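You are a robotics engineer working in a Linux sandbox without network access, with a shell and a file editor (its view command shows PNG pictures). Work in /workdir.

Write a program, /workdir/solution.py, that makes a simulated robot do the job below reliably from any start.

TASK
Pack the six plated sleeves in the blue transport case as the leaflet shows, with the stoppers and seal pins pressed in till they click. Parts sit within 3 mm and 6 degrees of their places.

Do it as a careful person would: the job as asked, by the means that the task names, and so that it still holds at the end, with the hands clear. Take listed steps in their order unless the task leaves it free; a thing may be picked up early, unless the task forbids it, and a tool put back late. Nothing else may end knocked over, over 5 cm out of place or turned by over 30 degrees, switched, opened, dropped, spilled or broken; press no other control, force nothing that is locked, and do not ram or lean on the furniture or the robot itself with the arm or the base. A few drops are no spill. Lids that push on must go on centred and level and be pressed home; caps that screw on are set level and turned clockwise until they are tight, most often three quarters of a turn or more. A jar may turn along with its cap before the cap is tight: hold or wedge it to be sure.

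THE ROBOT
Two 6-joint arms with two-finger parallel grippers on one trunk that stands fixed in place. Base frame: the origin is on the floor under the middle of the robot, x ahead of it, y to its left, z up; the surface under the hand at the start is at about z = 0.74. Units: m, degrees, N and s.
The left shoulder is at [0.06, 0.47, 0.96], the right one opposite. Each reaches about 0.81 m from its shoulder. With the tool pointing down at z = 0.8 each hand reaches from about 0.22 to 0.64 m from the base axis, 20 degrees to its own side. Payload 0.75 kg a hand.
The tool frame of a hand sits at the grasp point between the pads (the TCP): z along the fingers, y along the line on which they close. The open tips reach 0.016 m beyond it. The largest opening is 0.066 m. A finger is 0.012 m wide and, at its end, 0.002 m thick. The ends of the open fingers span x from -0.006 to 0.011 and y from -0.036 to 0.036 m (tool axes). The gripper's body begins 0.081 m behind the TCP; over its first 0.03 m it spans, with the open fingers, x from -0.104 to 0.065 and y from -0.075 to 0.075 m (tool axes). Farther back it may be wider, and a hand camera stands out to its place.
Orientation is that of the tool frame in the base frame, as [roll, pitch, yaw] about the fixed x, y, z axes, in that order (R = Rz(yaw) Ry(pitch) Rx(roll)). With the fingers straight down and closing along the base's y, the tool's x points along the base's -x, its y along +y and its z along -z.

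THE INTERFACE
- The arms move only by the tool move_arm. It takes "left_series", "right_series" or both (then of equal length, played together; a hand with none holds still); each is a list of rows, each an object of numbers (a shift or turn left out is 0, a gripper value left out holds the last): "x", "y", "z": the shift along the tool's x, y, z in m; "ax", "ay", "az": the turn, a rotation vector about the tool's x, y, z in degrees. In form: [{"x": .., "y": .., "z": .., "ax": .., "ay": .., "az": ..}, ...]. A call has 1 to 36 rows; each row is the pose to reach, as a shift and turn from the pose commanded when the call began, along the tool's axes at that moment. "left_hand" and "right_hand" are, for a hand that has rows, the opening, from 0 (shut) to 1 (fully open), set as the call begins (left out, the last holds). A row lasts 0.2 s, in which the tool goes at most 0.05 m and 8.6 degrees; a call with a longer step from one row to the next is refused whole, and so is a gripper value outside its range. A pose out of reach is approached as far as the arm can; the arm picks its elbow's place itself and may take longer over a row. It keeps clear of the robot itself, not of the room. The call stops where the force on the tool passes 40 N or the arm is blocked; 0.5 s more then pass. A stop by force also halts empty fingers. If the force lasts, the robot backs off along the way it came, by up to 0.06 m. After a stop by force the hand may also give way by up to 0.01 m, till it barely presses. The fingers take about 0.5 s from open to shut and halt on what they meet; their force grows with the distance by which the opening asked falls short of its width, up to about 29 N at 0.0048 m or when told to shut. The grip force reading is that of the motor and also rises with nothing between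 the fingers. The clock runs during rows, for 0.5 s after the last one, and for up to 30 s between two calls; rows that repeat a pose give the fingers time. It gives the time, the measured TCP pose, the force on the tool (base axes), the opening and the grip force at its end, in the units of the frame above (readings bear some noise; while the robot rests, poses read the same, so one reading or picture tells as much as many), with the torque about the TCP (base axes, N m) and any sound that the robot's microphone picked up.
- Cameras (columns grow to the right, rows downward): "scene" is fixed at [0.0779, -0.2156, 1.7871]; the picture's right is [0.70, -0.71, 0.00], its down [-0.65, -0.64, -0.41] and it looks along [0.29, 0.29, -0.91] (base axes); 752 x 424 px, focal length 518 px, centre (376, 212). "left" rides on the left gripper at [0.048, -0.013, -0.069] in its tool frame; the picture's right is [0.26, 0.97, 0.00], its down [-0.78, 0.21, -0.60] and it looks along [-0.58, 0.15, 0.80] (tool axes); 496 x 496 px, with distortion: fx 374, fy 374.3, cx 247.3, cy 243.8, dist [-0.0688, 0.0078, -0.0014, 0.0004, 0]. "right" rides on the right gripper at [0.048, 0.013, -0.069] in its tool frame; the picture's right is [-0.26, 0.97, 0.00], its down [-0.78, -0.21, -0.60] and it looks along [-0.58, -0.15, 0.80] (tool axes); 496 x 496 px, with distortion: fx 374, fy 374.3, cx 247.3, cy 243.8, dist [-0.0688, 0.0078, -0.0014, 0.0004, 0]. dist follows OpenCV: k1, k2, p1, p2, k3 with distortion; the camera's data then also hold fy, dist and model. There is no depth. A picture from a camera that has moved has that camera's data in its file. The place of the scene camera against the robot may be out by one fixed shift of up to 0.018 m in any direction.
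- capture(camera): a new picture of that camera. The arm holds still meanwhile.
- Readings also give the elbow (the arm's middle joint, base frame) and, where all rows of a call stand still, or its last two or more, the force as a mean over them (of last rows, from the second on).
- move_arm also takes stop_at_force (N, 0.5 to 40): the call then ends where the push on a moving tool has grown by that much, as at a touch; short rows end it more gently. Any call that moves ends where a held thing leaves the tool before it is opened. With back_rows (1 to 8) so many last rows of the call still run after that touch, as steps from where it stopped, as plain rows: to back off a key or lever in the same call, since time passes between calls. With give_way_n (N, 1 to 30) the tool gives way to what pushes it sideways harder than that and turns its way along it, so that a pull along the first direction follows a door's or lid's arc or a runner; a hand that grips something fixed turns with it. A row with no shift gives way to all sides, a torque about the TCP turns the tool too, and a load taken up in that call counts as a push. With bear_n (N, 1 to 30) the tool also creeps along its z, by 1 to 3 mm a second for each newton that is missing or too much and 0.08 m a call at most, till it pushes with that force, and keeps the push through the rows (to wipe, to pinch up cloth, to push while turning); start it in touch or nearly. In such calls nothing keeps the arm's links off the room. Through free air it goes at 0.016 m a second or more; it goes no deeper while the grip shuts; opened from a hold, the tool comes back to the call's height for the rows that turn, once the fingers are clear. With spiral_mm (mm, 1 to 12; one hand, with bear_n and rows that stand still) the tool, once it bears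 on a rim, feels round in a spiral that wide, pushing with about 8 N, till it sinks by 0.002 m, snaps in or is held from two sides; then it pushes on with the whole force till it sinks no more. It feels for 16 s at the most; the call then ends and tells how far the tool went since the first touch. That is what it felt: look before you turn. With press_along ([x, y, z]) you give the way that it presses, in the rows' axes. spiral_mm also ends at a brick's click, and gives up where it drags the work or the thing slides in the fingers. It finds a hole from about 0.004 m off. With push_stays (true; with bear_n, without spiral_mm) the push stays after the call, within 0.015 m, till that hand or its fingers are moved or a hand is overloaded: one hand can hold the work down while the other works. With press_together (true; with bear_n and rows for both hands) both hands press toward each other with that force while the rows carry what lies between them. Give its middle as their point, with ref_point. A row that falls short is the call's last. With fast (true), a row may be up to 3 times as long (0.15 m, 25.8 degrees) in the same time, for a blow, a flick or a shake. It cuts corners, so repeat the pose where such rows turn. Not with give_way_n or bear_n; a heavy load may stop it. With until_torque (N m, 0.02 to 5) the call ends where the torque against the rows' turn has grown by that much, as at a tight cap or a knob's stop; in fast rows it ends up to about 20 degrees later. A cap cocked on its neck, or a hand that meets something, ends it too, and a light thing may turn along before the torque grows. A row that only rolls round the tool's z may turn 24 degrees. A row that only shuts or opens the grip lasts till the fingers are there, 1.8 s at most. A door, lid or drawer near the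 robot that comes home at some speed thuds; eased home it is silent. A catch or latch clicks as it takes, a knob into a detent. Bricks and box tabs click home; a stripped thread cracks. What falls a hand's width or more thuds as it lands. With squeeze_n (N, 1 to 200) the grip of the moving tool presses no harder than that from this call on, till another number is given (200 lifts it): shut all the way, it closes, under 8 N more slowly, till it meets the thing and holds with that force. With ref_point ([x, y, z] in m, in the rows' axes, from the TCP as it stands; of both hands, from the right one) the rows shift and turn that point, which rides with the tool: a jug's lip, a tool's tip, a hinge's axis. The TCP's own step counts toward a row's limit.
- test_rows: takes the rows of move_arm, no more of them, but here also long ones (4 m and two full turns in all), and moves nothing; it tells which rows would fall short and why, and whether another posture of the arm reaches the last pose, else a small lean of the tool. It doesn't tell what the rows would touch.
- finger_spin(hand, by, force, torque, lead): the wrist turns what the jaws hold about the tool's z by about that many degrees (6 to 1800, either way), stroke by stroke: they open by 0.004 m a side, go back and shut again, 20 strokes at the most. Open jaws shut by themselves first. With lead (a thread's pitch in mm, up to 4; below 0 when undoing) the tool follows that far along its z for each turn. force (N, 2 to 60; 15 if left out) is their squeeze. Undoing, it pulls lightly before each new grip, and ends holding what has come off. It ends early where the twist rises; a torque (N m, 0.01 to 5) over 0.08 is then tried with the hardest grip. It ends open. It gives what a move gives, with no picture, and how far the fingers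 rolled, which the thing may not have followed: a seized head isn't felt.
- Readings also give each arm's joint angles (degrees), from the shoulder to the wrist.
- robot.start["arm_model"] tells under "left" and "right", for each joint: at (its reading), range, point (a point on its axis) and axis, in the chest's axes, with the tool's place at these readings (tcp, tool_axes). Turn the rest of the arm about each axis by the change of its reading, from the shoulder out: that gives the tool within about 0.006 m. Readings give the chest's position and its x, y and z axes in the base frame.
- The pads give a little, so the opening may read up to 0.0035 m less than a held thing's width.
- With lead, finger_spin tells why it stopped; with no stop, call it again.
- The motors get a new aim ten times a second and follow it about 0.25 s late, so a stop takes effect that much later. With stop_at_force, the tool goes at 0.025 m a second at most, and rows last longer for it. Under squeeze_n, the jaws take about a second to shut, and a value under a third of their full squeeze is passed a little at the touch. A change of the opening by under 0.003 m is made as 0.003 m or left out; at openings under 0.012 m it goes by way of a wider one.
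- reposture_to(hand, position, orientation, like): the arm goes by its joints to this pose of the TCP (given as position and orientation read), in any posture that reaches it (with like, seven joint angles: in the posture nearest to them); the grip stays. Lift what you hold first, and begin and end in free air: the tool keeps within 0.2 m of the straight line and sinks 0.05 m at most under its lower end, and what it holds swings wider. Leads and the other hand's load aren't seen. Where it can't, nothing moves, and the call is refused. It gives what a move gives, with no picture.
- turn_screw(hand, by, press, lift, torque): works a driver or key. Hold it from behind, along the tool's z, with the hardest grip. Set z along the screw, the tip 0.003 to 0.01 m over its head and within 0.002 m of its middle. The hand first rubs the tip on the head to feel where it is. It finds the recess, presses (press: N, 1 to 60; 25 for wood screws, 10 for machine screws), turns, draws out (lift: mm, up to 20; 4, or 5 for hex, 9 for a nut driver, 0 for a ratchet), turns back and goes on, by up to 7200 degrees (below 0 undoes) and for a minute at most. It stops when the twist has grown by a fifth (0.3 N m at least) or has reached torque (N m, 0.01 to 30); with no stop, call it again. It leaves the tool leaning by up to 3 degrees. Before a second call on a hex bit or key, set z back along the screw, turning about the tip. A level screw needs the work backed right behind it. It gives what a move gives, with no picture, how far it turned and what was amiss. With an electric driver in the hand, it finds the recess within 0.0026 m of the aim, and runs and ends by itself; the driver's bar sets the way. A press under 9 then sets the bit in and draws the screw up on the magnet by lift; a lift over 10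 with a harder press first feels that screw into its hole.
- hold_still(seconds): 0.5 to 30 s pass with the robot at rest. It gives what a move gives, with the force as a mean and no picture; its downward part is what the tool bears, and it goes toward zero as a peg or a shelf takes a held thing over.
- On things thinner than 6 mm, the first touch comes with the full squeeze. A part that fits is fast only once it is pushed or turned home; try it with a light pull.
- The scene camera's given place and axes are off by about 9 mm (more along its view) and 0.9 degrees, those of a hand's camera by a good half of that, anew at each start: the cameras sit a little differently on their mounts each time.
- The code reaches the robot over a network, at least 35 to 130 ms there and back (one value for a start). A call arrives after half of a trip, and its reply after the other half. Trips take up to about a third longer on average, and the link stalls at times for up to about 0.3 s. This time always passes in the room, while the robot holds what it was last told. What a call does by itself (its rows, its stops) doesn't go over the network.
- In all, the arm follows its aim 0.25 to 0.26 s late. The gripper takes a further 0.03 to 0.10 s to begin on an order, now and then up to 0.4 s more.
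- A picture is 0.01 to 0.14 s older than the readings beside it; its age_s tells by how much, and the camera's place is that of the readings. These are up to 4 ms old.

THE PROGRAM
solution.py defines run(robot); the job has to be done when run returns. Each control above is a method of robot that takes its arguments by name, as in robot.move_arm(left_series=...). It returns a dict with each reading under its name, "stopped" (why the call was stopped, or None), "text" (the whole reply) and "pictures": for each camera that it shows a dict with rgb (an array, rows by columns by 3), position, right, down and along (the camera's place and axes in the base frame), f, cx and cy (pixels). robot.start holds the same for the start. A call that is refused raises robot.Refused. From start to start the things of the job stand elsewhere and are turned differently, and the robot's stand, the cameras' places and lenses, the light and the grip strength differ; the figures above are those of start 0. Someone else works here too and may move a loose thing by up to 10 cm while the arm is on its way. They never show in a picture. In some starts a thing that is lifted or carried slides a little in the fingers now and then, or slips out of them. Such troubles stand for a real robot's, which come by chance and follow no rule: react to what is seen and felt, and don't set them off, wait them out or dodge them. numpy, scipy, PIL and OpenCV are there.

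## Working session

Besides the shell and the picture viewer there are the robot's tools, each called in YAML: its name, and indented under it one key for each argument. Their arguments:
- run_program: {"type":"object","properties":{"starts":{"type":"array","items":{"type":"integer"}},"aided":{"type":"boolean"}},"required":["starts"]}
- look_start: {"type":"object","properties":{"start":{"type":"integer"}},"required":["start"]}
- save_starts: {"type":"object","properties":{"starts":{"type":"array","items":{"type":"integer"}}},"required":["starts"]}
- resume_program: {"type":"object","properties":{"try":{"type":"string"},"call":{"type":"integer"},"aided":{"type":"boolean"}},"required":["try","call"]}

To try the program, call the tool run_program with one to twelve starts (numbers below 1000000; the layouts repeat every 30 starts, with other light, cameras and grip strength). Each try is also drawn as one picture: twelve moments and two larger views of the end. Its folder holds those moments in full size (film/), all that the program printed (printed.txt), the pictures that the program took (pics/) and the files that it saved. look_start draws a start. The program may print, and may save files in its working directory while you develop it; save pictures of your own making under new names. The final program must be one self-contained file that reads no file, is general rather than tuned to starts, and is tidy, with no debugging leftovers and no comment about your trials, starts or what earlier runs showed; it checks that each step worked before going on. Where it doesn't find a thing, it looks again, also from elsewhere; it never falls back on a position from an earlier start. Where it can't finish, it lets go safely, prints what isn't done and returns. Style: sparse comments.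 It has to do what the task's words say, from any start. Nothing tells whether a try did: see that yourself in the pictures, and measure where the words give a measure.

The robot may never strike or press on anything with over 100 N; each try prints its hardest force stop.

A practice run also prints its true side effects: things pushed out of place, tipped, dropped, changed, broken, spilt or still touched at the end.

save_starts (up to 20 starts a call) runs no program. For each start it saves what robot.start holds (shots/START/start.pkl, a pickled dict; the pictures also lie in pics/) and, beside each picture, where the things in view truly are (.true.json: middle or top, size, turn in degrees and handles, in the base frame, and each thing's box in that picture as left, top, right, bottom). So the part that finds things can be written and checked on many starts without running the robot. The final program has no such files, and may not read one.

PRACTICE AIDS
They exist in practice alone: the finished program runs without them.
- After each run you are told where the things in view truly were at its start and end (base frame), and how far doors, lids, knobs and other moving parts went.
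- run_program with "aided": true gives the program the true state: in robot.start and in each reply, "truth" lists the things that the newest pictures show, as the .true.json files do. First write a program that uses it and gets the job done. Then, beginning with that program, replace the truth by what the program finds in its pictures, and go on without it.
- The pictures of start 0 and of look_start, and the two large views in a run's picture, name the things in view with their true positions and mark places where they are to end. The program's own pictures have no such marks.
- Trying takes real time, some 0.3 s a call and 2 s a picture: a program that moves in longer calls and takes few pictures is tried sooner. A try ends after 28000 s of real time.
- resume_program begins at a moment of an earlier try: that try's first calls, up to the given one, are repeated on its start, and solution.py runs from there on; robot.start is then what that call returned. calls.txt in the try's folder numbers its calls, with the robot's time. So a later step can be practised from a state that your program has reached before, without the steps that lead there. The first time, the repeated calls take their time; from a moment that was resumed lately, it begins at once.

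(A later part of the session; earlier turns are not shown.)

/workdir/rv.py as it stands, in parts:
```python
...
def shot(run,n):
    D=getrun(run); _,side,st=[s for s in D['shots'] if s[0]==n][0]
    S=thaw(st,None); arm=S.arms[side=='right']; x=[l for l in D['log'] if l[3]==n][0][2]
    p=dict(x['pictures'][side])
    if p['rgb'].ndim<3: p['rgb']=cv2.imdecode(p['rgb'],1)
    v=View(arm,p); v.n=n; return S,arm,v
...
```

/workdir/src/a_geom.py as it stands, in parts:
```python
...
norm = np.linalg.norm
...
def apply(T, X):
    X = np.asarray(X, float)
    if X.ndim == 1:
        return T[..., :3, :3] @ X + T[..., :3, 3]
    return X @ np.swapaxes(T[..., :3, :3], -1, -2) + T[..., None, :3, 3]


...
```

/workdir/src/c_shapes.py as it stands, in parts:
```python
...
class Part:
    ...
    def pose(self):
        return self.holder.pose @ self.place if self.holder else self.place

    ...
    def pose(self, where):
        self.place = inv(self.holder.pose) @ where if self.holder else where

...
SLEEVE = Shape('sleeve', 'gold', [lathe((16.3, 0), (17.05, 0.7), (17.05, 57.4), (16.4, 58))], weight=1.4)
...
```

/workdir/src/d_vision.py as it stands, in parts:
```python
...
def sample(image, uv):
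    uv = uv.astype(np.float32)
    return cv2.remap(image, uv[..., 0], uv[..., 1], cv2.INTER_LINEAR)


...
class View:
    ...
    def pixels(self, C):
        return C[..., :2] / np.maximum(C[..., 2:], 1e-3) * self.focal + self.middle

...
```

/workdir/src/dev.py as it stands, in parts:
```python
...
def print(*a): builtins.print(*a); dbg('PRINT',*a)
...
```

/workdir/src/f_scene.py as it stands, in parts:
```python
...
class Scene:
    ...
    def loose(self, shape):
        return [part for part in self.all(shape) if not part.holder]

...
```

```bash
cd /workdir && cat src/g_plan.py src/f_scene.py
```

```text
# ---------------------------------------------------------------- grasps and moves

TIP = np.array([3.7, 0, 16]) * MM
FLOOR, PLUGGED = 0.004, 0.048
CARRY = 3.5
SKEWS = 0, -7, 7, -14, 14, -21, 21, -28, 28, -35, 35


class Grips:
    """Ways to hold a shape: tool poses in its frame, their costs, and the turns that leave it the same."""

    def __init__(self, ways, spins, width, opening, rise, roll=0):
        x, y, z, azimuth, tilt, self.cost = np.array(ways, float).T
        self.poses = shift(x * MM, y * MM, z * MM) @ aim(azimuth, tilt) @ turn('z', roll) @ shift(*-TIP)
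        self.spins = turn('z', np.array(spins, float))
        self.width, self.loose, self.opening, self.rise = np.array([width, min(width + 10, opening), opening, rise]) * MM


def sine(degrees):
    return abs(np.sin(np.radians(degrees)))


def steepness(tilt):
    return (tilt / 40) ** 2 + 0.3 * (tilt < 0)


def across(z, beyond, tilts):
    """Grasps from the side or from below, for a round part that has fallen over."""
    return [(beyond * np.sin(np.radians(t)), 0, z, 0, t, 2) for tilt in tilts for t in (tilt, -tilt)]


TILTS, ROUND = np.r_[-55:50:5, 47.5:61:2.5], range(0, 360, 10)
GRIPS = {
    CASE: Grips([(x, -45, 29, 0, t, steepness(t) / 2 + abs(x) / 30) for x in (-45, 0, 45) for t in TILTS if t * x > -1500 and t * x < 2100] +
                [(-67.5, y, 29, 90, t, steepness(t) / 2 + 1.5) for y in (-22, 22) for t in TILTS if -800 < t * y < 1100] +
                [(x, -45, 29, 180, t, steepness(t) / 2 + abs(x) / 30) for x in (-45, 0, 45) for t in TILTS if t * x < 1500 and t * x > -2100] +
                [(-67.5, y, 29, -90, t, steepness(t) / 2 + 1.5) for y in (-22, 22) for t in TILTS if -1100 < t * y < 800],
                (0, 180), 3, 20, 30),
    LONG: Grips([(x, 0, 24, 0, t, steepness(t) + c) for x, c in ((0, 0), (-11, 0), (-34, 0.5), (-44, 1.2), (11, 0.3)) for t in TILTS],
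                (0, 180), 3, 18, 50),
    SHORT: Grips([(x, 0, 24, 0, t, steepness(t) + c) for x, c in ((-14, 0), (-20, 0.1), (14, 0.6), (20, 0.7)) for t in TILTS],
                 (0, 180), 3, 18, 50),
    SLEEVE: Grips([(0, 0, 50, 0, t, steepness(t)) for t in TILTS] + across(29, 6, (35, 42, 48, 55, 70, 90, 110, 130)), ROUND, 34, 50, 70),
    STOPPER: Grips([(0, 0, 15 + 4 * sine(t), 0, t, steepness(t)) for t in TILTS] + across(21.5, 2, (70, 80, 90)), ROUND, 13.4, 30, 30),
    HOOD: Grips([(x, 0, 69 + 4 * sine(t), 0, t, steepness(t) + abs(x) / 15) for x in (0, -18) for t in TILTS], (0, 180), 16, 36, 65),
    PIN: Grips([(1.5 * np.sin(np.radians(t)), 0, 24, 0, t, abs(abs(t) - 40) / 30 + 9 * (-65 < t < 0)) for t in range(-140, 141, 5)],
               ROUND, 17.3, 32, 30),
}
ENDWISE = Grips([(-short * np.sign(t), 0, 29, 0, t, short / 8) for short in (0, 6) for t in (-90, 90)], ROUND, 56.5, 66, 40, roll=90)


class Move:
    """One arm takes a part with a grasp and puts it at a pose: a goal, or a spot on the way."""

    def __init__(self, arm, part, choice, skew, target, goal, cost):
        self.arm, self.part, self.choice, self.skew = arm, part, choice, skew
        self.target, self.goal, self.cost = target, goal, cost
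        self.grasp = part.grips.spins[choice[1]] @ part.grips.poses[choice[0]]
        self.opening = opening(part.grips, skew)

    def reach(self, where):
        """The pose of the tool for taking the part from a pose."""
        return skewed(where @ self.grasp, self.skew)


def skewed(T, degrees):
    return about(apply(T, TIP), degrees) @ T if degrees else T


def opening(grips, skew):
    return min(grips.opening + abs(skew) * 0.0008, OPENING)


def strain(arm, T, width, rise, terrain):
    """How awkward each tool pose is; infinite if it is out of reach or in collision."""
    cost = np.full(T.shape[:-2], np.inf)
    ok = (T[..., 2, 2] < -0.45) & (arm.headroom(T) > 0)
    q = arm.joints(T[ok])
    reached = (arm.slack(q) > 2) & (arm.slack(arm.joints(shift(z=rise) @ T[ok])) > 0)
    ok[ok], q = reached, q[reached]
    cost[ok] = (np.array([np.inf, 1.5, 0.5, 0.15, 0])[terrain.hand_room(T[ok], width)]
                + (np.maximum(78 - q[:, 2], 0) / 24) ** 2 + (np.maximum(q[:, 1] - 52, 0) / 12) ** 2
                + (np.maximum(32 - q[:, 4], 0) / 14) ** 2 + (q[:, 3] / 70) ** 2 + (q[:, 5] / 150) ** 2
                + (np.maximum(0.025 - arm.headroom(T[ok]), 0) / 0.02) ** 2)
    return cost


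def holds(arm, grips, states, terrain, width, skew=0):
    """For each pose of a part and each grasp: the least cost, and the spin that gives it."""
    T = np.asarray(states)[:, None, None] @ grips.spins @ grips.poses[:, None]
    level = abs(T[..., 2, 1]) < 0.12
    if grips is GRIPS[SLEEVE]:
        # Held off its centre of gravity, a lying sleeve would swing in the fingers.
        level &= norm((apply(T, TIP) - apply(np.asarray(states), SLEEVE.centre)[:, None, None])[..., :2], axis=-1) < 0.011
    cost = np.full(level.shape, np.inf)
    cost[level] = strain(arm, skewed(T[level], skew), width, grips.rise, terrain)
    return cost.min(2), cost.argmin(2)


def pickups(arm, part, terrain):
    """For each grasp: the least cost of taking a part, the spin and the skew.

    Fingers that first close askew turn the part into line, which helps where no square grasp is in reach.
    """
    shape, tables = part.shape, []
    skews = np.array(SKEWS if shape in (HOOD, PIN) else [0])
    for skew in skews:
        cost, spin = holds(arm, part.grips, [part.pose], terrain, opening(part.grips, skew), skew)
        if skew:
            swept = shift(z=0.003) @ about(part.centre, [skew / 2, skew]) @ part.pose
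            cost += 3 + abs(skew) / 8 + 4 * (terrain.room(swept, skin(shape)).min() < 2)
        tables.append((cost[0], spin[0]))
    cost, spin = np.swapaxes(tables, 0, 1)
    best = cost.argmin(0), np.arange(cost.shape[1])
    return cost[best], spin[best].astype(int), skews[best[0]]


def free_spots(shape, rests, terrain, number, keep_off=None):
    """Resting poses with room around them, spread over the middle of the table."""
    x, y, k = grid(np.arange(0.29, 0.6, 0.02), np.arange(-0.4, 0.41, 0.02), range(len(rests)))
    order = np.argsort(np.hypot(x - 0.38, y / 2) + np.random.default_rng(0).uniform(0, 0.15, len(x)))[:4000]
    T = on_table(x[order], y[order]) @ np.array(rests)[k[order]]
    T = T[terrain.bears(T, skin(shape, 0.03))]
    for ground in (terrain, keep_off) if keep_off else (terrain,):
        T = T[ground.room(shift(z=0.002) @ T, skin(shape)) == len(MARGINS)]
    return list(T[:number])


def plan(arms, part, goals, terrain, relays=True):
    """The first move of the cheapest way to bring a part to one of the goals."""
    shape, grips = part.shape, part.grips
    arms = [arm for arm in arms if arm.load in (None, part)]
    picks = [pickups(arm, part, terrain) for arm in arms]
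    chance, best = np.random.default_rng(part.failures), None
    states, ends = [part.pose, *goals], slice(1, len(goals) + 1)
    for rests in [[], *filter(None, (shape.rests, part.fallen and shape.falls) if relays else ())]:
        states += free_spots(shape, rests, terrain, 60) if rests else []
        tables = [holds(arm, grips, states, terrain, grips.opening) for arm in arms]
        for arm, (cost, spin), pick in zip(arms, tables, picks):
            cost[0], spin[0] = pick[:2]
            cost[ends], spin[ends] = holds(arm, grips, goals, terrain, grips.loose)
            cost += chance.uniform(0, 0.4 * min(part.failures, 4), cost.shape)
            if any(other.load for other in arms):
                cost[0] = np.inf
            if arm.load:
                cost[0, arm.choice[0]], spin[0] = 0, arm.choice[1]
        queue, done = [(0, 0, ())], set()
        while queue:
            total, i, first = heapq.heappop(queue)
            if 0 < i <= len(goals):
                a, g, j = first
                taken, put = tables[a][1][[0, j], g]
                target = states[j] @ grips.spins[put] @ inv(grips.spins[taken])
                best = Move(arms[a], part, (g, taken), picks[a][2][g], target, j - 1 if j <= len(goals) else None, total)
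                break
            if i in done:
                continue
            done.add(i)
            for a, (cost, _) in enumerate(tables):
                legs = cost[i] + cost + grips.cost + CARRY
                for j in np.flatnonzero(np.isfinite(legs.min(1))):
                    heapq.heappush(queue, (total + legs[j].min(), j, first or (a, legs[j].argmin(), j)))
        if best and best.cost < 2 * CARRY + 1:
            break
    return best


def seats(shape):
    """Where the parts of a shape belong, in the frame of the case."""
    cells = [shift(x, y, FLOOR) for x in (-0.045, 0, 0.045) for y in (-0.0225, 0.0225)]
    return {LONG: [shift(z=FLOOR)], SHORT: [shift(x, 0, FLOOR) @ turn('z', 90) for x in (-0.0225, 0.0225)],
            SLEEVE: cells, STOPPER: [cell @ shift(z=PLUGGED) for cell in cells], HOOD: [shift(z=0.02)],
            PIN: [shift(x, 0, 0.0087) for x in (-0.097, 0.097)]}[shape]


# ---------------------------------------------------------------- knowing the table

ON_TABLE = spread((10, 10, 0.6), (0.25, 0.25, 15))
PERCHED = spread(12, 15)
IN_RACK = spread((3, 3, 0.5), (1.5, 1.5, 1))
UNSEEN = Part(Shape('anything', None, [box((100, 990), 790, (0, 110)), box((670, 990), 790, (0, 280))]), on_table(0, 0))
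STAND = Part(Shape('stand', None, [box((0, 205), 790, (0, 92)), *mirrored(box((0, 140), (300, 640), (0, 125)), 1),
                                   *mirrored(box((0, 125), (405, 535), (0, 260)), 1)]), on_table(0, 0))
WANTED = {HOOD: 1, RACK: 1, BLOCK: 1, SLEEVE: 6, STOPPER: 6, PIN: 2, LONG: 1, SHORT: 2}


class Scene:
    """Where things are, and how to move the hands among them."""

    def __init__(self, robot):
        self.robot = robot
        self.arms = [Arm(robot, 'left'), Arm(robot, 'right')]
        self.parts, self.case, self.top = [UNSEEN], None, None
        self.sightings = []

    def all(self, shape):
        return [part for part in self.parts if part.shape is shape]

    def packed(self, shape):
        return [part for part in self.all(shape) if part.holder]

    def loose(self, shape):
        return [part for part in self.all(shape) if not part.holder]

    def held(self):
        return [arm.load for arm in self.arms if arm.load]

    def others(self, *parts):
        return [part for part in self.parts if part not in parts and part is not UNSEEN]

    def terrain(self, *without):
        gone = [*without, *self.held()]
        return Terrain([STAND] + [part for part in self.parts if part not in gone and part.holder not in gone], self.top)

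    def route(self, arm, T, terrain):
        """Joint angles up, across and down to a pose, no higher than is needed."""
        here = arm.tool()
        points = np.vstack(hand_points(arm.width) + ((apply(arm.grasp, skin(arm.load.shape)),) if arm.load else ()))
        for lift in (0, 0.01, 0.02, 0.035, 0.05, 0.07, 0.1, 0.13, 0.17, 0.22, 0.28):
            top = max(here[2, 3], T[2, 3]) + lift
            up, down = (arm.climb(P, np.linspace(0, top - P[2, 3], int((top - P[2, 3] + 0.014) / 0.015) + 1)) for P in (here, T))
            up, down = (folded(path, min(max(up[-1, 2], down[-1, 2]), STRETCHED)) for path in (up, down))
            span = max(abs(down[-1] - up[-1]) / [3, 3, 4, 6, 6, 7])
            across = up[-1] + np.outer(ease(int(span) + 1), down[-1] - up[-1])
            swept = arm.tool(np.linspace(up[-1], down[-1], 3 * int(span) + 2))
            safe = norm((T - here)[:2, 3]) < 0.09 or apply(swept, points)[..., 2].min() > TABLE + 0.066
            if safe and terrain.room(swept, points).min() == len(MARGINS):
                break
        return [*up[1:], *across, *down[-2::-1]]

    def travel(self, arm, T, width=None):
        for other in self.arms:
            if other is not arm and not other.parked:
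                self.park(other)
        arm.parked = False
        for _ in range(3):
            if arm.follow(self.route(arm, T, self.terrain()), learn=arm.in_step, width=width):
                return arm.in_step or arm.sync()
        raise Trouble(f'the {arm.side} arm is blocked')

    def park(self, arm):
        T = shift(*arm.shoulder[:2], 1.0) @ turn('z', -5 * arm.sign) @ shift(0.25) @ aim(0, 0)
        if arm.follow(self.route(arm, T, self.terrain()), learn=arm.in_step) and not arm.in_step:
            arm.sync()
        arm.parked = True

    def see(self, arm, of_fingers=False):
        view = View(arm, self.robot.capture(camera=arm.side)['pictures'][arm.side], of_fingers)
        if arm.load:
            arm.load.pose = arm.tool(view.q) @ arm.grasp
        return view

    def vantages(self, arm, part, turns, distances, width, where=None):
        """Reachable, free tool poses that show a part: poses, shares in sight and distances."""
        points = apply(part.pose if where is None else where, skin(part.shape))
        points = points[::len(points) // 60 + 1]
        k, d, up, side = grid(range(len(turns)), distances, (-0.05, -0.25, -0.42), (-0.2, 0, 0.2))
        ray = np.c_[side, up, np.ones(len(up))]
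        aimed = apply(arm.mount, ray / norm(ray, axis=1, keepdims=True) * d[:, None])
        T = shift(*points.mean(0)) @ pose(turns[k, :3, :3]) @ shift(*-aimed.T)
        q = arm.joints(T)
        keep = (arm.slack(q) > 4) & (q[:, 4] > 17) & (arm.headroom(T) > 0)
        keep[keep] = self.terrain().hand_room(T[keep], width) == len(MARGINS)
        if arm.load and keep.any():
            keep[keep] = self.terrain().room(T[keep], apply(arm.grasp, skin(arm.load.shape))) == len(MARGINS)
        T, d = T[keep], d[keep]
        local = apply(inv(T), points).reshape(-1, 3)
        C = apply(inv(arm.mount), local)
        shown = (abs(C[:, :2]).max(1) < 0.62 * C[:, 2])
        screens = [Part(Shape('fingers', 'black', [s / MM for s in finger_solids(width)]), np.eye(4))]
        for screen in screens + ([Part(arm.load.shape, arm.grasp)] if arm.load else []):
            shown[shown] = ~blocks(screen, arm.mount[:3, 3], local[shown], 0.001)
        shown = shown.reshape(len(T), len(points))
        best = np.argsort(d - shown.mean(1))[:max(40, len(turns))]
        for i in best:
            for other in self.others(part, arm.load):
                if other.holder is not part:
                    shown[i] &= ~blocks(other, apply(T[i] @ arm.mount, np.zeros(3)), points, 0)
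        return T[best], shown[best].mean(1), d[best]

    def facing(self, arm, point):
        return np.degrees(np.arctan2(*(point - arm.shoulder)[1::-1]))

    def tour(self, arm, part, count, distances):
        """Views of a part from postures that differ as much as they can."""
        azimuth, tilt, lean, roll = grid((-30, 0, 30), (-15, 0, 15, 30, 45), (-10, 10), (-80, -40, 0, 40, 80, 130, -130))
        turns = aim(self.facing(arm, part.centre) + azimuth, tilt) @ turn('x', lean) @ turn('z', roll)
        T, shares, _ = self.vantages(arm, part, turns, distances, arm.width)
        T = T[shares >= 0.8 * shares.max(initial=0)]
        q, chosen = arm.joints(T) * [3, 2, 1.5, 1, 1.5, 0.8], [0]
        for _ in range(min(count, len(T)) - 1):
            chosen.append(norm(q[:, None] - q[chosen], axis=2).min(1).argmax())
        for i in sorted(chosen[:len(T)], key=lambda i: q[i, 5]):
            self.travel(arm, T[i])
            yield self.see(arm)

    def overview(self, swing=0):
        views = []
        for arm in self.arms:
            for azimuth, r in ((10, 0.25), (-20, 0.25), (-48, 0.25), (-72, 0.3), (-55, 0.47), (-30, 0.45), (-5, 0.45)):
                T = shift(*arm.shoulder[:2], 1.0) @ turn('z', arm.sign * azimuth + swing / 3) @ shift(r) @ aim(swing, 0)
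                self.travel(arm, T, None if arm.load else OPENING)
                views.append(self.see(arm))
        return views

    def learn_hands(self):
        for arm in self.arms:
            self.park(arm)
        for arm in self.arms:
            views = []
            for azimuth, width in ((-20, OPENING), (-5, 0.03), (10, 0.008), (-40, 0.045), (-60, OPENING)):
                self.travel(arm, shift(*arm.shoulder[:2], 0.95) @ turn('z', arm.sign * azimuth) @ shift(0.28) @ aim(0, -10), width)
                views.append((self.see(arm, of_fingers=True), arm.width))
            if not arm.woods or not find_mount(arm, views):
                raise Trouble(f'the {arm.side} camera shows no table or no fingers')

    def sight_case(self, view, rough=False):
        """Adds a sighting of the case, if the view gives a good one."""
        where = self.case.pose
        if rough:
            signed = (view.score('blue', view.image) * view.free)[::2, ::2].astype(np.float32)
            uv = view.pixels(apply(view.from_world @ where, CASE.solids[0].mean(0)))
            guess = view.guess(CASE, pose(where[:3, :3]), uv, view.paint(CASE.solids, view.from_world @ where, 2).sum(), signed)
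            where = guess[1] if guess else where
        fit = Fit(CASE, where, [view], [], where, spread(15, 4), (20, 10, 5, 3, 3), spread(0, 0))
        if fit.hits > 70 and fit.share > 0.7:
            self.sightings.append(sighting(view, fit))
            return fit

    def recalibrate(self, views):
        place, misses = calibrate(self.arms, self.sightings, [*self.case.pose[:2, 3], yaw_of(self.case.pose)])
        self.case.pose = on_table(*place)
        for view in views:
            view.update()
        return misses

    def learn_arms(self, views):
        """Calibrates the arms on the case; tells whether all sightings agree, as they do if it stood still."""
        def verify(view, where):
            fit = Fit(CASE, where, [view], [], where, spread((20, 20, 12), (3, 3, 10)), (20, 10, 5, 3))
            return fit if fit.hits > 90 and fit.share > 0.7 and abs(fit.pose[2, 3] - TABLE) < 0.04 else None

        found = next(search(CASE, views, [], verify), None)
        if found is None:
            return False
        self.case, self.sightings = Part(CASE, on_table(*found.pose[:2, 3], yaw_of(found.pose))), []
        for arm in self.arms[::-1]:
            for view in self.tour(arm, self.case, 12, (0.24, 0.28, 0.33)):
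                if self.sight_case(view, rough=True) and len(self.sightings) % 4 == 0:
                    self.recalibrate([])
            if sum(s[0] is arm for s in self.sightings) < 5:
                return False
        self.recalibrate(views)
        for view in views:
            self.sight_case(view)
        return np.percentile(self.recalibrate(views), 90) < 6

    def find_leaflet(self, views):
        (x, y, _), white, best = GROUND[100:].reshape(-1, 3).T, from_above(views, 'white')[100:], (0,)
        for yaw in range(-30, 31):
            u, v, _ = apply(turn('z', -yaw), np.c_[np.array(grid(range(-40, 41), range(-62, 63))).T * 4, np.zeros(81 * 125)]).T
            template = np.where((0 < u) & (abs(v) < 210), 1, -1) * (abs(u) < 24) * (abs(v) < 245)
            match = cv2.filter2D(white, -1, template.reshape(81, 125).astype(np.float32), borderType=cv2.BORDER_CONSTANT)[:75]
            best = max(best, (match.max(), x[match.argmax()], y[match.argmax()], yaw))
        return [Part(LEAFLET, on_table(*best[1:]))] if best[0] > 500 else []

    def find_top(self, views):
        """Maps the table top, less a rim along its edges and round unknown things."""
        bare = cv2.medianBlur((from_above(views, 'wood', self.others()) > 0.8).astype(np.uint8), 9)
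        self.top = cv2.distanceTransform(bare, cv2.DIST_L2, 3) * 0.004 > 0.026

    def settled_fit(self, shape, where, views, others, doubt=ON_TABLE):
        centre = apply(where, shape.centre)
        views = [v for v in views if norm(v.pose[:3, 3] - centre) < 0.6 and
                 v.shows(v.pixels(apply(v.from_world @ where, shape.corners))).any()]
        views = sorted(views, key=lambda v: norm(v.pose[:3, 3] - centre))[:6]
        return Fit(shape, where, views, others, shift(*centre), doubt) if views else None

    def discover(self, shape, views, perched=False):
        """Adds the parts of a shape that are still missing and that the views show on the table, or perched on something."""
        known, found = self.others(), []
        doubt, hits = (PERCHED, 60) if perched else (ON_TABLE, 16)

        def rivals(where):
            return [part for part in found if norm(part.centre - apply(where, shape.centre)) < 0.022]

        def verify(_, where):
            fit = self.settled_fit(shape, where, views, known + [part for part in found if part not in rivals(where)], doubt)
            return fit if fit and fit.hits >= hits and fit.share > 0.55 else None

        masked = [part for part in known if not (perched and part.shape in (CASE, *DIVIDERS))]
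        for fit in search(shape, views, masked, verify, perched):
            part, beaten = Part(shape, fit.pose), rivals(fit.pose)
            part.merit = fit.merit
            if all(rival.merit < part.merit for rival in beaten) and all(norm(part.centre - old.centre) > 0.015 for old in self.all(shape)):
                found = [other for other in found if other not in beaten] + [part]
        for part in sorted(found, key=lambda part: -part.merit)[:self.lacking(shape)]:
            if shape is SLEEVE and part.fallen and wrong_way_up(part, views, known + [other for other in found if other is not part]):
                part.pose = part.pose @ shift(*2 * shape.centre) @ UPSIDE_DOWN
            self.parts.append(part)

    def find_dividers(self, views):
        """Dividers are too thin to be searched for; they are tried in the slots of the rack."""
        for rack in self.all(RACK):
            options = []
            for yaw in (0, 180):
                options.append([])
                for shape, slots in ((LONG, (0.035,)), (SHORT, (0, -0.035))):
                    places = [rack.pose @ turn('z', yaw) @ shift(0, y, 0.008) for y in slots]
                    fits = [self.settled_fit(shape, where, views, self.others(), IN_RACK) for where in places
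                            if all(norm((part.pose - where)[:2, 3]) > 0.02 for part in self.loose(shape))]
                    fits = sorted((fit for fit in fits if fit and fit.hits > 15 and fit.share > 0.3), key=lambda fit: -fit.merit)
                    options[-1] += [(shape, fit) for fit in fits[:self.lacking(shape)]]
            best = max(options, key=lambda fits: sum(fit.hits - 0.3 * fit.sought for _, fit in fits))
            dbg('   dividers', [[(f.hits, f.sought) for _, f in o] for o in options])
            self.parts += [Part(shape, fit.pose) for shape, fit in best]

    def lacking(self, shape):
        return WANTED[shape] - len(self.all(shape))

    def take_stock(self, views):
        """Looks for whatever is missing; tells whether all is there."""
        for shape in WANTED:
            if self.lacking(shape) and shape not in DIVIDERS:
                self.discover(shape, views)
        if any(map(self.lacking, DIVIDERS)):
            self.find_dividers(views)
        return not any(map(self.lacking, WANTED))

    def survey(self):
        self.learn_hands()
        for swing in (0, 30, -30, 0):
            views = self.overview(swing)
            if self.learn_arms(views):
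                break
            dbg('TROUBLE calibration')
        else:
            raise Trouble('the cameras do not make out the case')
        self.parts += [self.case] + self.find_leaflet(views)
        for swing in (30, -30):
            if self.take_stock(views):
                break
            views += self.overview(swing)
        else:
            self.take_stock(views)
        self.parts.remove(UNSEEN)
        self.find_top(views)
```

```bash
cd /workdir && cat rv.py | head -30; grep -nE 'TROUBLE|sought' runs/037_*start79/out.txt; grep -nE -B6 'TROUBLE' runs/037_*start79/out.txt | cut -c1-200 | head -60
```

```text
# rv.py run cols scale call...  : overlay of believed state on the pictures
from devtools import *
import glob,sys
exec('\n'.join(open(f).read() for f in sorted(glob.glob('/workdir/src/[a-z]_*.py'))+['/workdir/src/dev.py']))
Scene.see=_see
del print
def dbg(*a): print(*a)
_runs={}
def rundir(run):
    a,*b=str(run).split('_'); return glob.glob('/workdir/runs/%03d_*%s'%(int(a),'start'+b[0] if b else ''))[0]
def getrun(run):
    if run not in _runs:
        _runs.clear(); _runs[run]=pickle.load(open(rundir(run)+'/log.pkl','rb'))
    return _runs[run]
def shot(run,n):
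    D=getrun(run); _,side,st=[s for s in D['shots'] if s[0]==n][0]
    S=thaw(st,None); arm=S.arms[side=='right']; x=[l for l in D['log'] if l[3]==n][0][2]
    p=dict(x['pictures'][side])
    if p['rgb'].ndim<3: p['rgb']=cv2.imdecode(p['rgb'],1)
    v=View(arm,p); v.n=n; return S,arm,v
def draw(run,n,scale=1,raw=False):
    S,arm,v=shot(run,n)
    P=[p for p in S.others() if p.shape is not LEAFLET and apply(v.from_world,p.centre)[2]>0 and norm(p.centre-v.pose[:3,3])<.45]
    im=canvas(v,scale) if raw else overlay(v,P,scale); cv2.putText(im,str(n),(5,20),0,.7,(0,255,0),2); return im
if __name__=='__main__':
    run,cols,scale=sys.argv[1],int(sys.argv[2]),float(sys.argv[3])
    sheet([draw(run,abs(int(n)),1,int(n)<0) for n in sys.argv[4:]],cols,'v/a.png',scale)
245:TROUBLE 415 lost sight of the sleeve
247:   sought sleeve [0.35 0.23 0.77] -> [(array([0.35, 0.23, 0.77]), np.float64(0.009298477208799049))]
252:TROUBLE 430 lost sight of the sleeve
259:   sought sleeve [0.35 0.23 0.77] -> [(array([0.27, 0.22, 0.77]), np.float64(0.04290628890494019))]
264:TROUBLE 445 lost sight of the sleeve
266:   sought sleeve [0.27 0.22 0.77] -> [(array([0.27, 0.22, 0.77]), np.float64(0.04290628890494019))]
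239-   measure 412 bore 35 47 [ 0.7 -0.6  0.4  0.   0.   0. ] sd [0.57 0.74 0.78]
240-   SEAT [ 45.  -22.6   4.4   0.1   0.  -99.6]
241-== call 413 t 856.2 real 872 sleeve
242-   left [0.35 0.23 0.77] goal 0 cost 6.6 skew 0 grasp [ 0.  0. 50.] tilt 35
243-   measure 415 sleeve 26 81 [-0.4  0.1 -2.   0.   0.   0. ] sd [0.3  0.41 0.97]
244-== call 415 t 862.0 real 877 sleeve
245:TROUBLE 415 lost sight of the sleeve
246-   measure 421 sleeve 44 49 [ 0.6 -0.6 -0.6  0.   0.  -0. ] sd [0.41 1.09 1.26]
247-   sought sleeve [0.35 0.23 0.77] -> [(array([0.35, 0.23, 0.77]), np.float64(0.009298477208799049))]
248-== call 428 t 914.9 real 921 sleeve
249-   left [0.35 0.23 0.77] goal 0 cost 7.0 skew 0 grasp [ 0.  0. 50.] tilt 35
250-   measure 430 sleeve 0 81 [0. 0. 0. 0. 0. 0.] sd [4.  4.  1.5]
251-== call 430 t 922.3 real 926 sleeve
252:TROUBLE 430 lost sight of the sleeve
--
258-   measure 443 bore 0 0 [0. 0. 0. 0. 0. 0.] sd [4.  4.  1.5]
259-   sought sleeve [0.35 0.23 0.77] -> [(array([0.27, 0.22, 0.77]), np.float64(0.04290628890494019))]
260-== call 443 t 974.4 real 970 sleeve
261-   left [0.27 0.22 0.77] goal 0 cost 6.6 skew 0 grasp [ 0.  0. 50.] tilt 35
262-   measure 445 sleeve 16 79 [-0.2 -2.9 -0.9  0.  -0.   0. ] sd [0.34 0.57 1.27]
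263-== call 445 t 982.7 real 977 sleeve
264:TROUBLE 445 lost sight of the sleeve
```

```bash
cd /workdir && cat src/d_vision.py
```

```text
# ---------------------------------------------------------------- pictures

COLOURS = {
    'blue': lambda u, v, light: (v - 0.5 * u - np.clip(0.4 + 0.6 * light, 0.53, 0.66)) / 0.15,
    'green': lambda u, v, light: np.minimum(-u - 0.36, 0.35 - v) / 0.15,
    'red': lambda u, v, light: (u - 0.45) / 0.15,
    'gold': lambda u, v, light: np.minimum(-v - 1.6 * u - 0.13, u + 0.3) / 0.08,
    'brown': lambda u, v, light: np.min([u - 0.055, 0.4 - u, (v + 1.6 * u + 0.1) / 2], 0) / 0.035,
    'wood': lambda u, v, light: np.minimum(0.16 - np.hypot(u, v), (light - 0.55) / 2) / 0.05,
    'black': lambda u, v, light: (0.6 - light) / 0.1,
    'dark': lambda u, v, light: (0.33 - light) / 0.1,
    'white': lambda u, v, light: np.min([v - 0.11, 0.66 - v + 0.5 * u, 0.05 - u, (light - 0.42) / 2], 0) / 0.07,
}
BORDER = 14


def sample(image, uv):
    uv = uv.astype(np.float32)
    return cv2.remap(image, uv[..., 0], uv[..., 1], cv2.INTER_LINEAR)


def chroma(rgb):
    logs = np.log(np.maximum(rgb, 0) + 4)
    return logs[..., 0] - logs[..., 1], logs[..., 2] - logs[..., 1]


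def wood_colour(image):
    """Chroma and brightness of the table top in a picture that shows much of it."""
    pixels = image[::3, ::3].reshape(-1, 3)
    pixels = pixels[pixels.max(1) > 60]
    uv = np.array(chroma(pixels)).T
    counts, us, vs = np.histogram2d(*uv.T, (18, 22), [[-0.02, 0.34], [-0.58, -0.14]])
    i, j = np.unravel_index(cv2.GaussianBlur(counts, (0, 0), 1).argmax(), counts.shape)
    near = norm(uv - [us[i] + 0.01, vs[j] + 0.01], axis=1) < 0.06
    return np.r_[np.median(uv[near], 0), np.median(pixels[near, 1])] if near.sum() > 1500 else None


class View:
    """An undistorted picture of a hand camera."""

    def __init__(self, arm, picture, of_fingers=False):
        self.arm, self.q = arm, arm.q
        self.focal = np.array([picture['f'], picture['fy']])
        self.middle = np.array([picture['cx'], picture['cy']]) + BORDER
        K = np.array([[picture['f'], 0, picture['cx']], [0, picture['fy'], picture['cy']], [0, 0, 1]])
        rows, columns = picture['rgb'].shape[:2]
        mx, my = cv2.initUndistortRectifyMap(K, np.array(picture['dist'], float), None, K + np.outer([BORDER, BORDER, 0], [0, 0, 1]),
                                             (columns + 2 * BORDER, rows + 2 * BORDER), cv2.CV_32FC1)
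        self.image = cv2.GaussianBlur(cv2.remap(picture['rgb'], mx, my, cv2.INTER_CUBIC).astype(np.float32), (0, 0), 0.7)
        self.free = ((mx > 1) & (my > 1) & (mx < columns - 2) & (my < rows - 2)).astype(np.float32)
        if not of_fingers:
            self.free[cv2.dilate(self.paint(finger_solids(arm.width), inv(arm.mount)), np.ones((9, 9))) > 0] = 0
        wood = wood_colour(self.image)
        if wood is not None:
            arm.woods.append(wood)
        self.update()

    def update(self):
        self.pose = self.arm.tool(self.q) @ self.arm.mount
        self.from_world = inv(self.pose)

    def pixels(self, C):
        return C[..., :2] / np.maximum(C[..., 2:], 1e-3) * self.focal + self.middle

    def ground(self, uv, z):
        ray = self.pose[:3, :3] @ np.r_[(uv - self.middle) / self.focal, 1]
        return self.pose[:3, 3] + ray * (z - self.pose[2, 3]) / min(ray[2], -0.05)

    def paint(self, solids, T, scale=1):
        mask = np.zeros(self.free[::scale, ::scale].shape, np.uint8)
        for solid in solids:
            uv = np.clip(self.pixels(apply(T, solid)) / scale, -2e4, 2e4)
            cv2.fillConvexPoly(mask, cv2.convexHull(np.round(uv * 16).astype(np.int32)), 1, shift=4)
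        return mask

    def score(self, colour, rgb):
        """From -1 to 1: how surely these pixels have that colour."""
        wood = np.median(self.arm.woods, 0)
        u, v = chroma(rgb)
        return np.clip(COLOURS[colour](u - wood[0], v - wood[1], rgb[..., 1] / wood[2]), -1, 1)

    def contour(self, shape, T, step=4):
        """Points of the shape on its outline, and the outline's normals in the picture."""
        hulls, points, normals, owners = [], [], [], []
        for solid in shape.solids:
            C = apply(T, solid)
            if C[:, 2].min() < 0.008:
                continue
            uv = self.pixels(C)
            i = cv2.convexHull(uv.astype(np.float32), returnPoints=False)[:, 0]
            j = np.roll(i, -1)
            length = norm(uv[j] - uv[i], axis=1) + 1e-9
            n = (uv[j] - uv[i])[:, ::-1] * [1, -1] / length[:, None]
            n *= np.sign((n * (uv[i] - uv[i].mean(0))).sum())
            run = np.r_[0, np.cumsum(length)]
            t = np.arange(step / 2, run[-1], step)
            e = np.searchsorted(run, t) - 1
            a = (t - run[e]) / length[e]
            a = a * C[i[e], 2] / (a * C[i[e], 2] + (1 - a) * C[j[e], 2])
            points.append(solid[i[e]] + (solid[j[e]] - solid[i[e]]) * a[:, None])
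            normals.append(n[e])
            owners.append(np.full(len(e), len(hulls)))
            hulls.append((n, (n * uv[i]).sum(1)))
        if not hulls:
            return np.zeros((0, 3)), np.zeros((0, 2))
        X, N, owner = map(np.concatenate, (points, normals, owners))
        uv = self.pixels(apply(T, X))
        keep = self.shows(uv)
        X, N, owner, outside = X[keep], N[keep], owner[keep], (uv + 2 * N)[keep]
        keep = np.ones(len(X), bool)
        for k, (n, d) in enumerate(hulls):
            keep &= (owner == k) | ((outside @ n.T - d).max(1) > 0)
        return X[keep], N[keep]

    def shows(self, uv):
        i = np.clip(np.round(uv), 0, np.array(self.free.shape[::-1]) - 1).astype(int)
        return self.free[i[..., 1], i[..., 0]] * (i > 0).all(-1) > 0

    def covered(self, part):
        solids = [s for s in part.shape.solids + part.shape.plain if apply(self.from_world @ part.pose, s)[:, 2].max() > 0.02]
        return cv2.dilate(self.paint(solids, self.from_world @ part.pose, 2), np.ones((5, 5))) > 0

    def guess(self, shape, rest, uv, area, signed):
        """Slides a resting pose over a patch: how well it matches, and where."""
        middle = apply(rest, shape.solids[0].mean(0))
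        at = self.ground(uv, TABLE + middle[2])
        if not in_area(at):
            return None
        for _ in range(2):
            mask = self.paint(shape.solids, self.from_world @ shift(*(at - middle)) @ rest, 2)
            if not 0.15 < area / max(mask.sum(), 1) < 5:
                return None
            template = 2.0 * mask - cv2.dilate(mask, np.ones((7, 7)))
            x, y, w, h = cv2.boundingRect((template != 0).astype(np.uint8))
            r = int(0.45 * max(w, h))
            window = np.pad(signed, r)[y:y + h + 2 * r, x:x + w + 2 * r]
            match = cv2.matchTemplate(window, template[y:y + h, x:x + w].astype(np.float32), cv2.TM_CCORR)
            uv = uv + 2 * (np.array(np.unravel_index(match.argmax(), match.shape))[::-1] - r)
            at = self.ground(uv, TABLE + middle[2])
        return (match.max(), shift(*(at - middle)) @ rest) if in_area(at) else None

    def edges(self, shape, where, others, reach):
        """Outline points with a colour edge nearby: points, normals, edge places and the number sought."""
        T = self.from_world @ where
        X, N = self.contour(shape, T)
        eye, P = self.pose[:3, 3], apply(where, X)
        keep = ~hidden(apply(inv(where), eye), X, shape.planes[len(shape.solids):], 0.0012)
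        lone = keep.copy()
        for other in others:
            in_line = blocks(other, eye, eye + (P - eye) * 3, 0.0012)
            if in_line.any():
                keep &= ~(in_line if other.shape.colour == shape.colour else blocks(other, eye, P, 0.0012))
                lone &= ~in_line | (other.shape.colour == 'blue')
        X, N, lone = X[keep], N[keep], lone[keep]
        if len(X) < 4:
            return X[:0], N[:0], np.zeros(0), 0
        uv, t = self.pixels(apply(T, X)), np.arange(-reach - 4, reach + 5)
        at = uv[:, None] + N[:, None] * t[:, None]
        rgb = sum(sample(self.image, at + k * N[:, None, ::-1] * [1, -1]) for k in (-1.2, 0, 1.2)) / 3
        windows = np.lib.stride_tricks.sliding_window_view
        free = windows(sample(self.free, at) > 0.99, 8, 1).all(2)
        steps = windows(self.score(shape.colour, rgb), 8, 1) @ np.repeat([1., -1.], 4) * free
        if shape.colour in ('gold', 'white', 'red'):
            against_case = windows(self.score('blue', rgb), 8, 1) @ np.repeat([-1., 1.], 4) * free
            steps = np.maximum(steps, against_case * lone[:, None])
        k, row = np.argmax(steps - 0.06 * abs(t[3:-4] + 0.5), 1), np.arange(len(X))
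        good = steps[row, k] > 4.2
        run = rgb[row[:, None], k[:, None] + np.arange(8)]
        inner, outer = run[:, :2].mean(1), run[:, -2:].mean(1)
        d = inner - outer - 0.7 * (inner - outer).mean(1, keepdims=True)
        share = ((run - outer[:, None]) * d[:, None]).sum(2) / (((inner - outer) * d).sum(1)[:, None] + 1e-6)
        edge = (N * uv).sum(1) + t[k] + np.clip(share, -0.3, 1.3).sum(1) - 0.5
        return X[good], N[good], edge[good], int((good | free[:, reach]).sum())


def in_area(point):
    return 0.2 < point[0] < 0.85 and abs(point[1]) < 0.68


def hidden(eye, ends, solids, margin):
    """Which lines of sight pass through any of the solids, given by their planes."""
    out = np.zeros(len(ends), bool)
    for planes in solids:
        a = planes[:, :3] @ eye + planes[:, 3] - margin
        b = ends @ planes[:, :3].T + planes[:, 3] - margin
        t = a / np.where(a == b, 1e-12, a - b)
        enter = np.where(a > 0, np.where(b < 0, t, 2), 0).max(1)
        out |= enter < np.where((b > 0) & (a <= 0), t, 1).min(1)
    return out


def blocks(part, eye, ends, margin):
    rays, towards = ends - eye, part.centre - eye
    t = np.clip(rays @ towards / (rays * rays).sum(1), 0, 1)
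    near = norm(rays * t[:, None] - towards, axis=1) < part.shape.radius + margin
    if near.any():
        back = inv(part.pose)
        near[near] = hidden(apply(back, eye), apply(back, ends[near]), part.shape.planes, margin)
    return near


class Fit:
    """Pose of a shape whose outline matches the views; doubt is the prior's covariance in the given frame."""

    def __init__(self, shape, where, views, others, frame, doubt, reaches=(16, 8, 4, 3), view_doubt=spread(0.3, 0.1)):
        x, local, prior = np.zeros(6), inv(frame) @ where, np.linalg.inv(doubt)
        for reach in reaches:
            found = [view.edges(shape, frame @ twist(x) @ local, others, reach) for view in views]
            sigma = max(reach / 4, 0.6)
            for _ in range(4):
                H, g, misses, moved = prior.copy(), prior @ x, [], twist(x) @ local
                for view, (X, N, edge, _) in zip(views, found):
                    T, P = view.from_world @ frame, apply(moved, X)
                    C = apply(T, P)
                    miss, pull = (N * view.pixels(C)).sum(1) - edge, N * view.focal
                    slope = np.c_[pull, -(pull * C[:, :2]).sum(1) / C[:, 2]] / C[:, 2:] @ T[:3, :3]
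                    J = np.c_[slope, np.cross(P, slope)]
                    weighted = J.T * 0.2 / (sigma ** 2 + miss ** 2)
                    soften = np.linalg.inv(np.eye(6) + weighted @ J @ view_doubt)
                    H, g = H + soften @ weighted @ J, g + soften @ weighted @ miss
                    misses.append(miss)
                x = untwist(twist(-np.linalg.solve(H, g)) @ twist(x))
        self.pose, self.change, self.doubt = frame @ twist(x) @ local, x, np.linalg.inv(H)
        self.information = H - prior
        self.sought = sum(f[3] for f in found)
        self.hits = int((abs(np.concatenate(misses)) < 1.3).sum())
        self.share, self.merit = self.hits / max(self.sought, 1), self.hits - 0.5 * self.sought
        self.absent = self.sought > (45 if shape in (CASE, CLOSED) else 24) and self.share < 0.35


def search(shape, views, known, verify, perched=False):
    """Yields fits for patches of the shape's colour that no known part explains."""
    for view in views:
        signed = (view.score(shape.colour, view.image) * view.free)[::2, ::2].astype(np.float32)
        for part in known:
            signed[view.covered(part)] = 0
        patches = cv2.morphologyEx((signed > 0.3).astype(np.uint8), cv2.MORPH_OPEN, np.ones((2, 2)))
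        _, labels, stats, middles = cv2.connectedComponentsWithStats(patches)
        for k in 1 + np.argsort(-stats[1:, 4])[:12]:
            if stats[k, 4] < 12 or signed[labels == k].mean() < 0.3:
                continue
            guesses = []
            for rests in [shape.perches[k::4] for k in range(4)] if perched else (shape.rests, shape.falls):
                tried = [view.guess(shape, rest, 2 * middles[k], stats[k, 4], signed) for rest in rests]
                guesses += sorted(filter(None, tried), key=lambda guess: -guess[0])[:4]
            fits = [verify(view, where) for score, where in guesses if score > 0.8 * max(guess[0] for guess in guesses)]
            if any(fits):
                best = max((fit for fit in fits if fit), key=lambda fit: fit.merit)
                signed[view.covered(Part(shape, best.pose))] = 0
                yield best


def wrong_way_up(sleeve, views, others):
    """Whether the cross holes and the groove, which lie by the castellated end, show in the sleeve's lower half."""
    angle, z = grid(np.arange(0, 360, 5), np.arange(4, 54.5, 0.5) * MM)
    outward = apply(turn('z', angle), [1, 0, 0])
    points, marks, count = apply(sleeve.pose, outward * 0.017 + np.outer(z, [0, 0, 1])), np.zeros(101), 1
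    for view in views:
        rays, uv = view.pose[:3, 3] - points, view.pixels(apply(view.from_world, points))
        seen = view.shows(uv) & ((outward @ sleeve.pose[:3, :3].T * rays).sum(1) > 0.45 * norm(rays, axis=1))
        for other in others:
            seen &= ~blocks(other, view.pose[:3, 3], points, 0.002)
        lines = np.log(sample(view.image[..., 1], uv.reshape(72, -1, 2)).clip(4))[seen.reshape(72, -1).all(1)]
        marks += np.clip(np.median(lines, 1, keepdims=True) - lines - 0.15, 0, 0.6).sum(0) if len(lines) else 0
        count += len(lines)
    dbg('   ends', marks[4:40].sum() / count, marks[-40:-4].sum() / count, count)
    return marks[4:40].sum() > marks[-40:-4].sum()


GROUND = np.stack(np.meshgrid(np.arange(0.1, 0.898, 0.004), np.arange(-0.7, 0.698, 0.004), [TABLE], indexing='ij'), -1)[:, :, 0]


def from_above(views, colour, excused=()):
    """Mean score of a colour over the plane of the table; what the excused parts cover counts faintly in its favour."""
    total, count = 0, 0.01
    for view in views:
        uv = np.clip(view.pixels(apply(view.from_world, GROUND)), 0, 999)
        score, weight = view.score(colour, sample(view.image, uv)), 1.0 * view.shows(uv)
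        if excused:
            covered = sample(np.any([view.covered(part) for part in excused], 0).astype(np.float32), uv / 2) > 0
            score[covered], weight[covered] = 1, 0.1 * weight[covered]
        total, count = total + weight * score, count + weight
    return (total / count).astype(np.float32)


# ---------------------------------------------------------------- calibration

CALIBRATION_DOUBT = np.r_[0.8, 0.8, 0.8, 2.5, 2.5, 2.5, [0.0012] * 3, 0.004, 0.009, 0.004, [0.002] * 3, [0.003] * 3, [0.3] * 3]


def calibrate(arms, sightings, place):
    """Fits both arms' errors and the case's place (x, y, yaw) to sightings of it; gives the place and the misses."""
    def misses(z):
        out = [z[:42] / np.tile(CALIBRATION_DOUBT, 2)]
        for arm, x in zip(arms, z[:42].reshape(2, -1)):
            arm.calibrate(x)
            mine = [s[1:] for s in sightings if s[0] is arm]
            if mine:
                q, seen, weight = map(np.array, zip(*mine))
                error = untwist(inv(arm.tool(q) @ arm.mount @ seen) @ on_table(*z[42:]))
                error = (weight @ error[..., None])[..., 0]
                out.append((error / (1 + (error ** 2).sum(1, keepdims=True) / 25) ** 0.25).ravel())
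        return np.concatenate(out)

    scale = np.r_[CALIBRATION_DOUBT, CALIBRATION_DOUBT, 0.01, 0.01, 2]
    start = np.r_[arms[0].calibration, arms[1].calibration, place]
    best = least_squares(lambda z: misses(z * scale), start / scale, method='lm', xtol=1e-5, ftol=1e-5).x * scale
    return best[42:], norm(misses(best)[42:].reshape(-1, 6), axis=1)


def sighting(view, fit):
    soft = fit.information @ np.linalg.inv(np.eye(6) + spread(0.25, 0.12) @ fit.information)
    values, vectors = np.linalg.eigh((soft + soft.T) / 2)
    return view.arm, view.q, view.from_world @ fit.pose, np.sqrt(np.maximum(values, 0))[:, None] * vectors.T


def find_mount(arm, views):
    """Fits the camera's place on the hand to the outline of the fingers."""
    doubt = spread((6, 6, 10), 0.5)
    for k, (view, width) in enumerate(views + views):
        fingers = Shape('fingers', 'black', [s / MM for s in finger_solids(width)[:4]])
        fit = Fit(fingers, view.pose @ inv(arm.mount), [view], [], view.pose, doubt,
                  (48, 24, 12, 6, 3) if k == 0 else (12, 6, 3), spread(0.15, 0.03))
        if fit.hits > 60:
            arm.mount, doubt = inv(fit.pose) @ view.pose, fit.doubt
    return doubt[0, 0] < MM ** 2
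```

```bash
cd /workdir && python3 rv.py 37_79 3 1 415 445 458 -415 -445 -458 && echo ok
```

```text
ok
```

View /workdir/v/a.png

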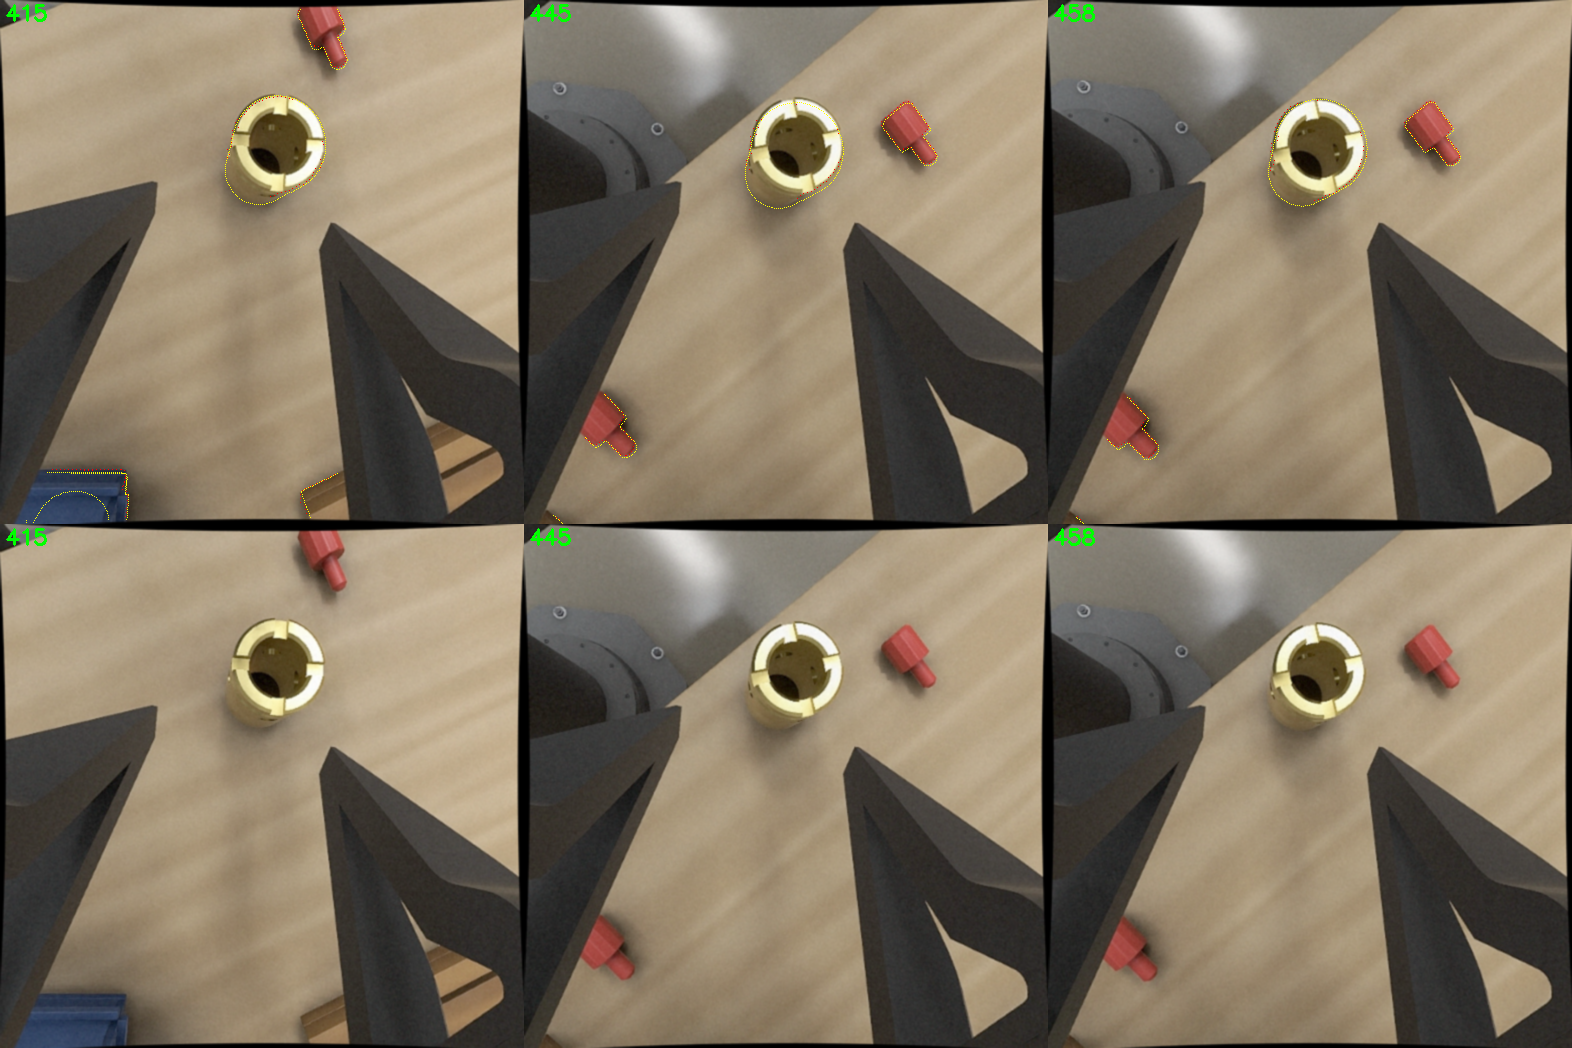

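```bash
cd /workdir && cat > t48.py <<'EOF'
import sys
sys.argv=['x']
from rv import *
import rv,re
def edges_patch(on):
    rv.GLARE=on
for run,n in (('37_79',415),('37_79',445),('37_79',458)):
    S,arm,v=shot(run,n)
    p=min(S.loose(SLEEVE),key=lambda p:norm(p.centre-v.pose[:3,3]))
    ring=apply(v.from_world@p.pose,np.array([[0.0148*np.cos(a),0.0148*np.sin(a),0.0578] for a in np.linspace(0,6.28,14)]))
    print(np.median(arm.woods,0)); print(sample(v.image,v.pixels(ring)[None])[0].round())
EOF
python3 t48.py
```

```text
[  0.14  -0.27 127.08]
[[245. 241. 198.]
 [252. 250. 221.]
 [253. 253. 247.]
 [186. 176. 143.]
 [251. 250. 246.]
 [251. 252. 227.]
 [240. 229. 146.]
 [219. 206. 133.]
 [228. 216. 143.]
 [170. 153.  89.]
 [220. 206. 137.]
 [228. 215. 144.]
 [248. 238. 157.]
 [245. 241. 198.]]
[  0.14  -0.27 127.78]
[[156. 140.  86.]
 [242. 237. 192.]
 [246. 246. 236.]
 [189. 182. 149.]
 [247. 246. 241.]
 [245. 243. 235.]
 [248. 246. 241.]
 [243. 244. 224.]
 [244. 243. 189.]
 [225. 214. 143.]
 [144. 133.  79.]
 [122. 109.  56.]
 [242. 231. 155.]
 [154. 138.  84.]]
[  0.14  -0.27 128.5 ]
[[245. 243. 194.]
 [247. 245. 212.]
 [247. 247. 232.]
 [247. 247. 242.]
 [246. 247. 246.]
 [246. 246. 245.]
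 [246. 245. 235.]
 [246. 247. 226.]
 [247. 247. 193.]
 [221. 207. 126.]
 [234. 225. 152.]
 [243. 237. 170.]
 [239. 226. 144.]
 [245. 243. 194.]]
```

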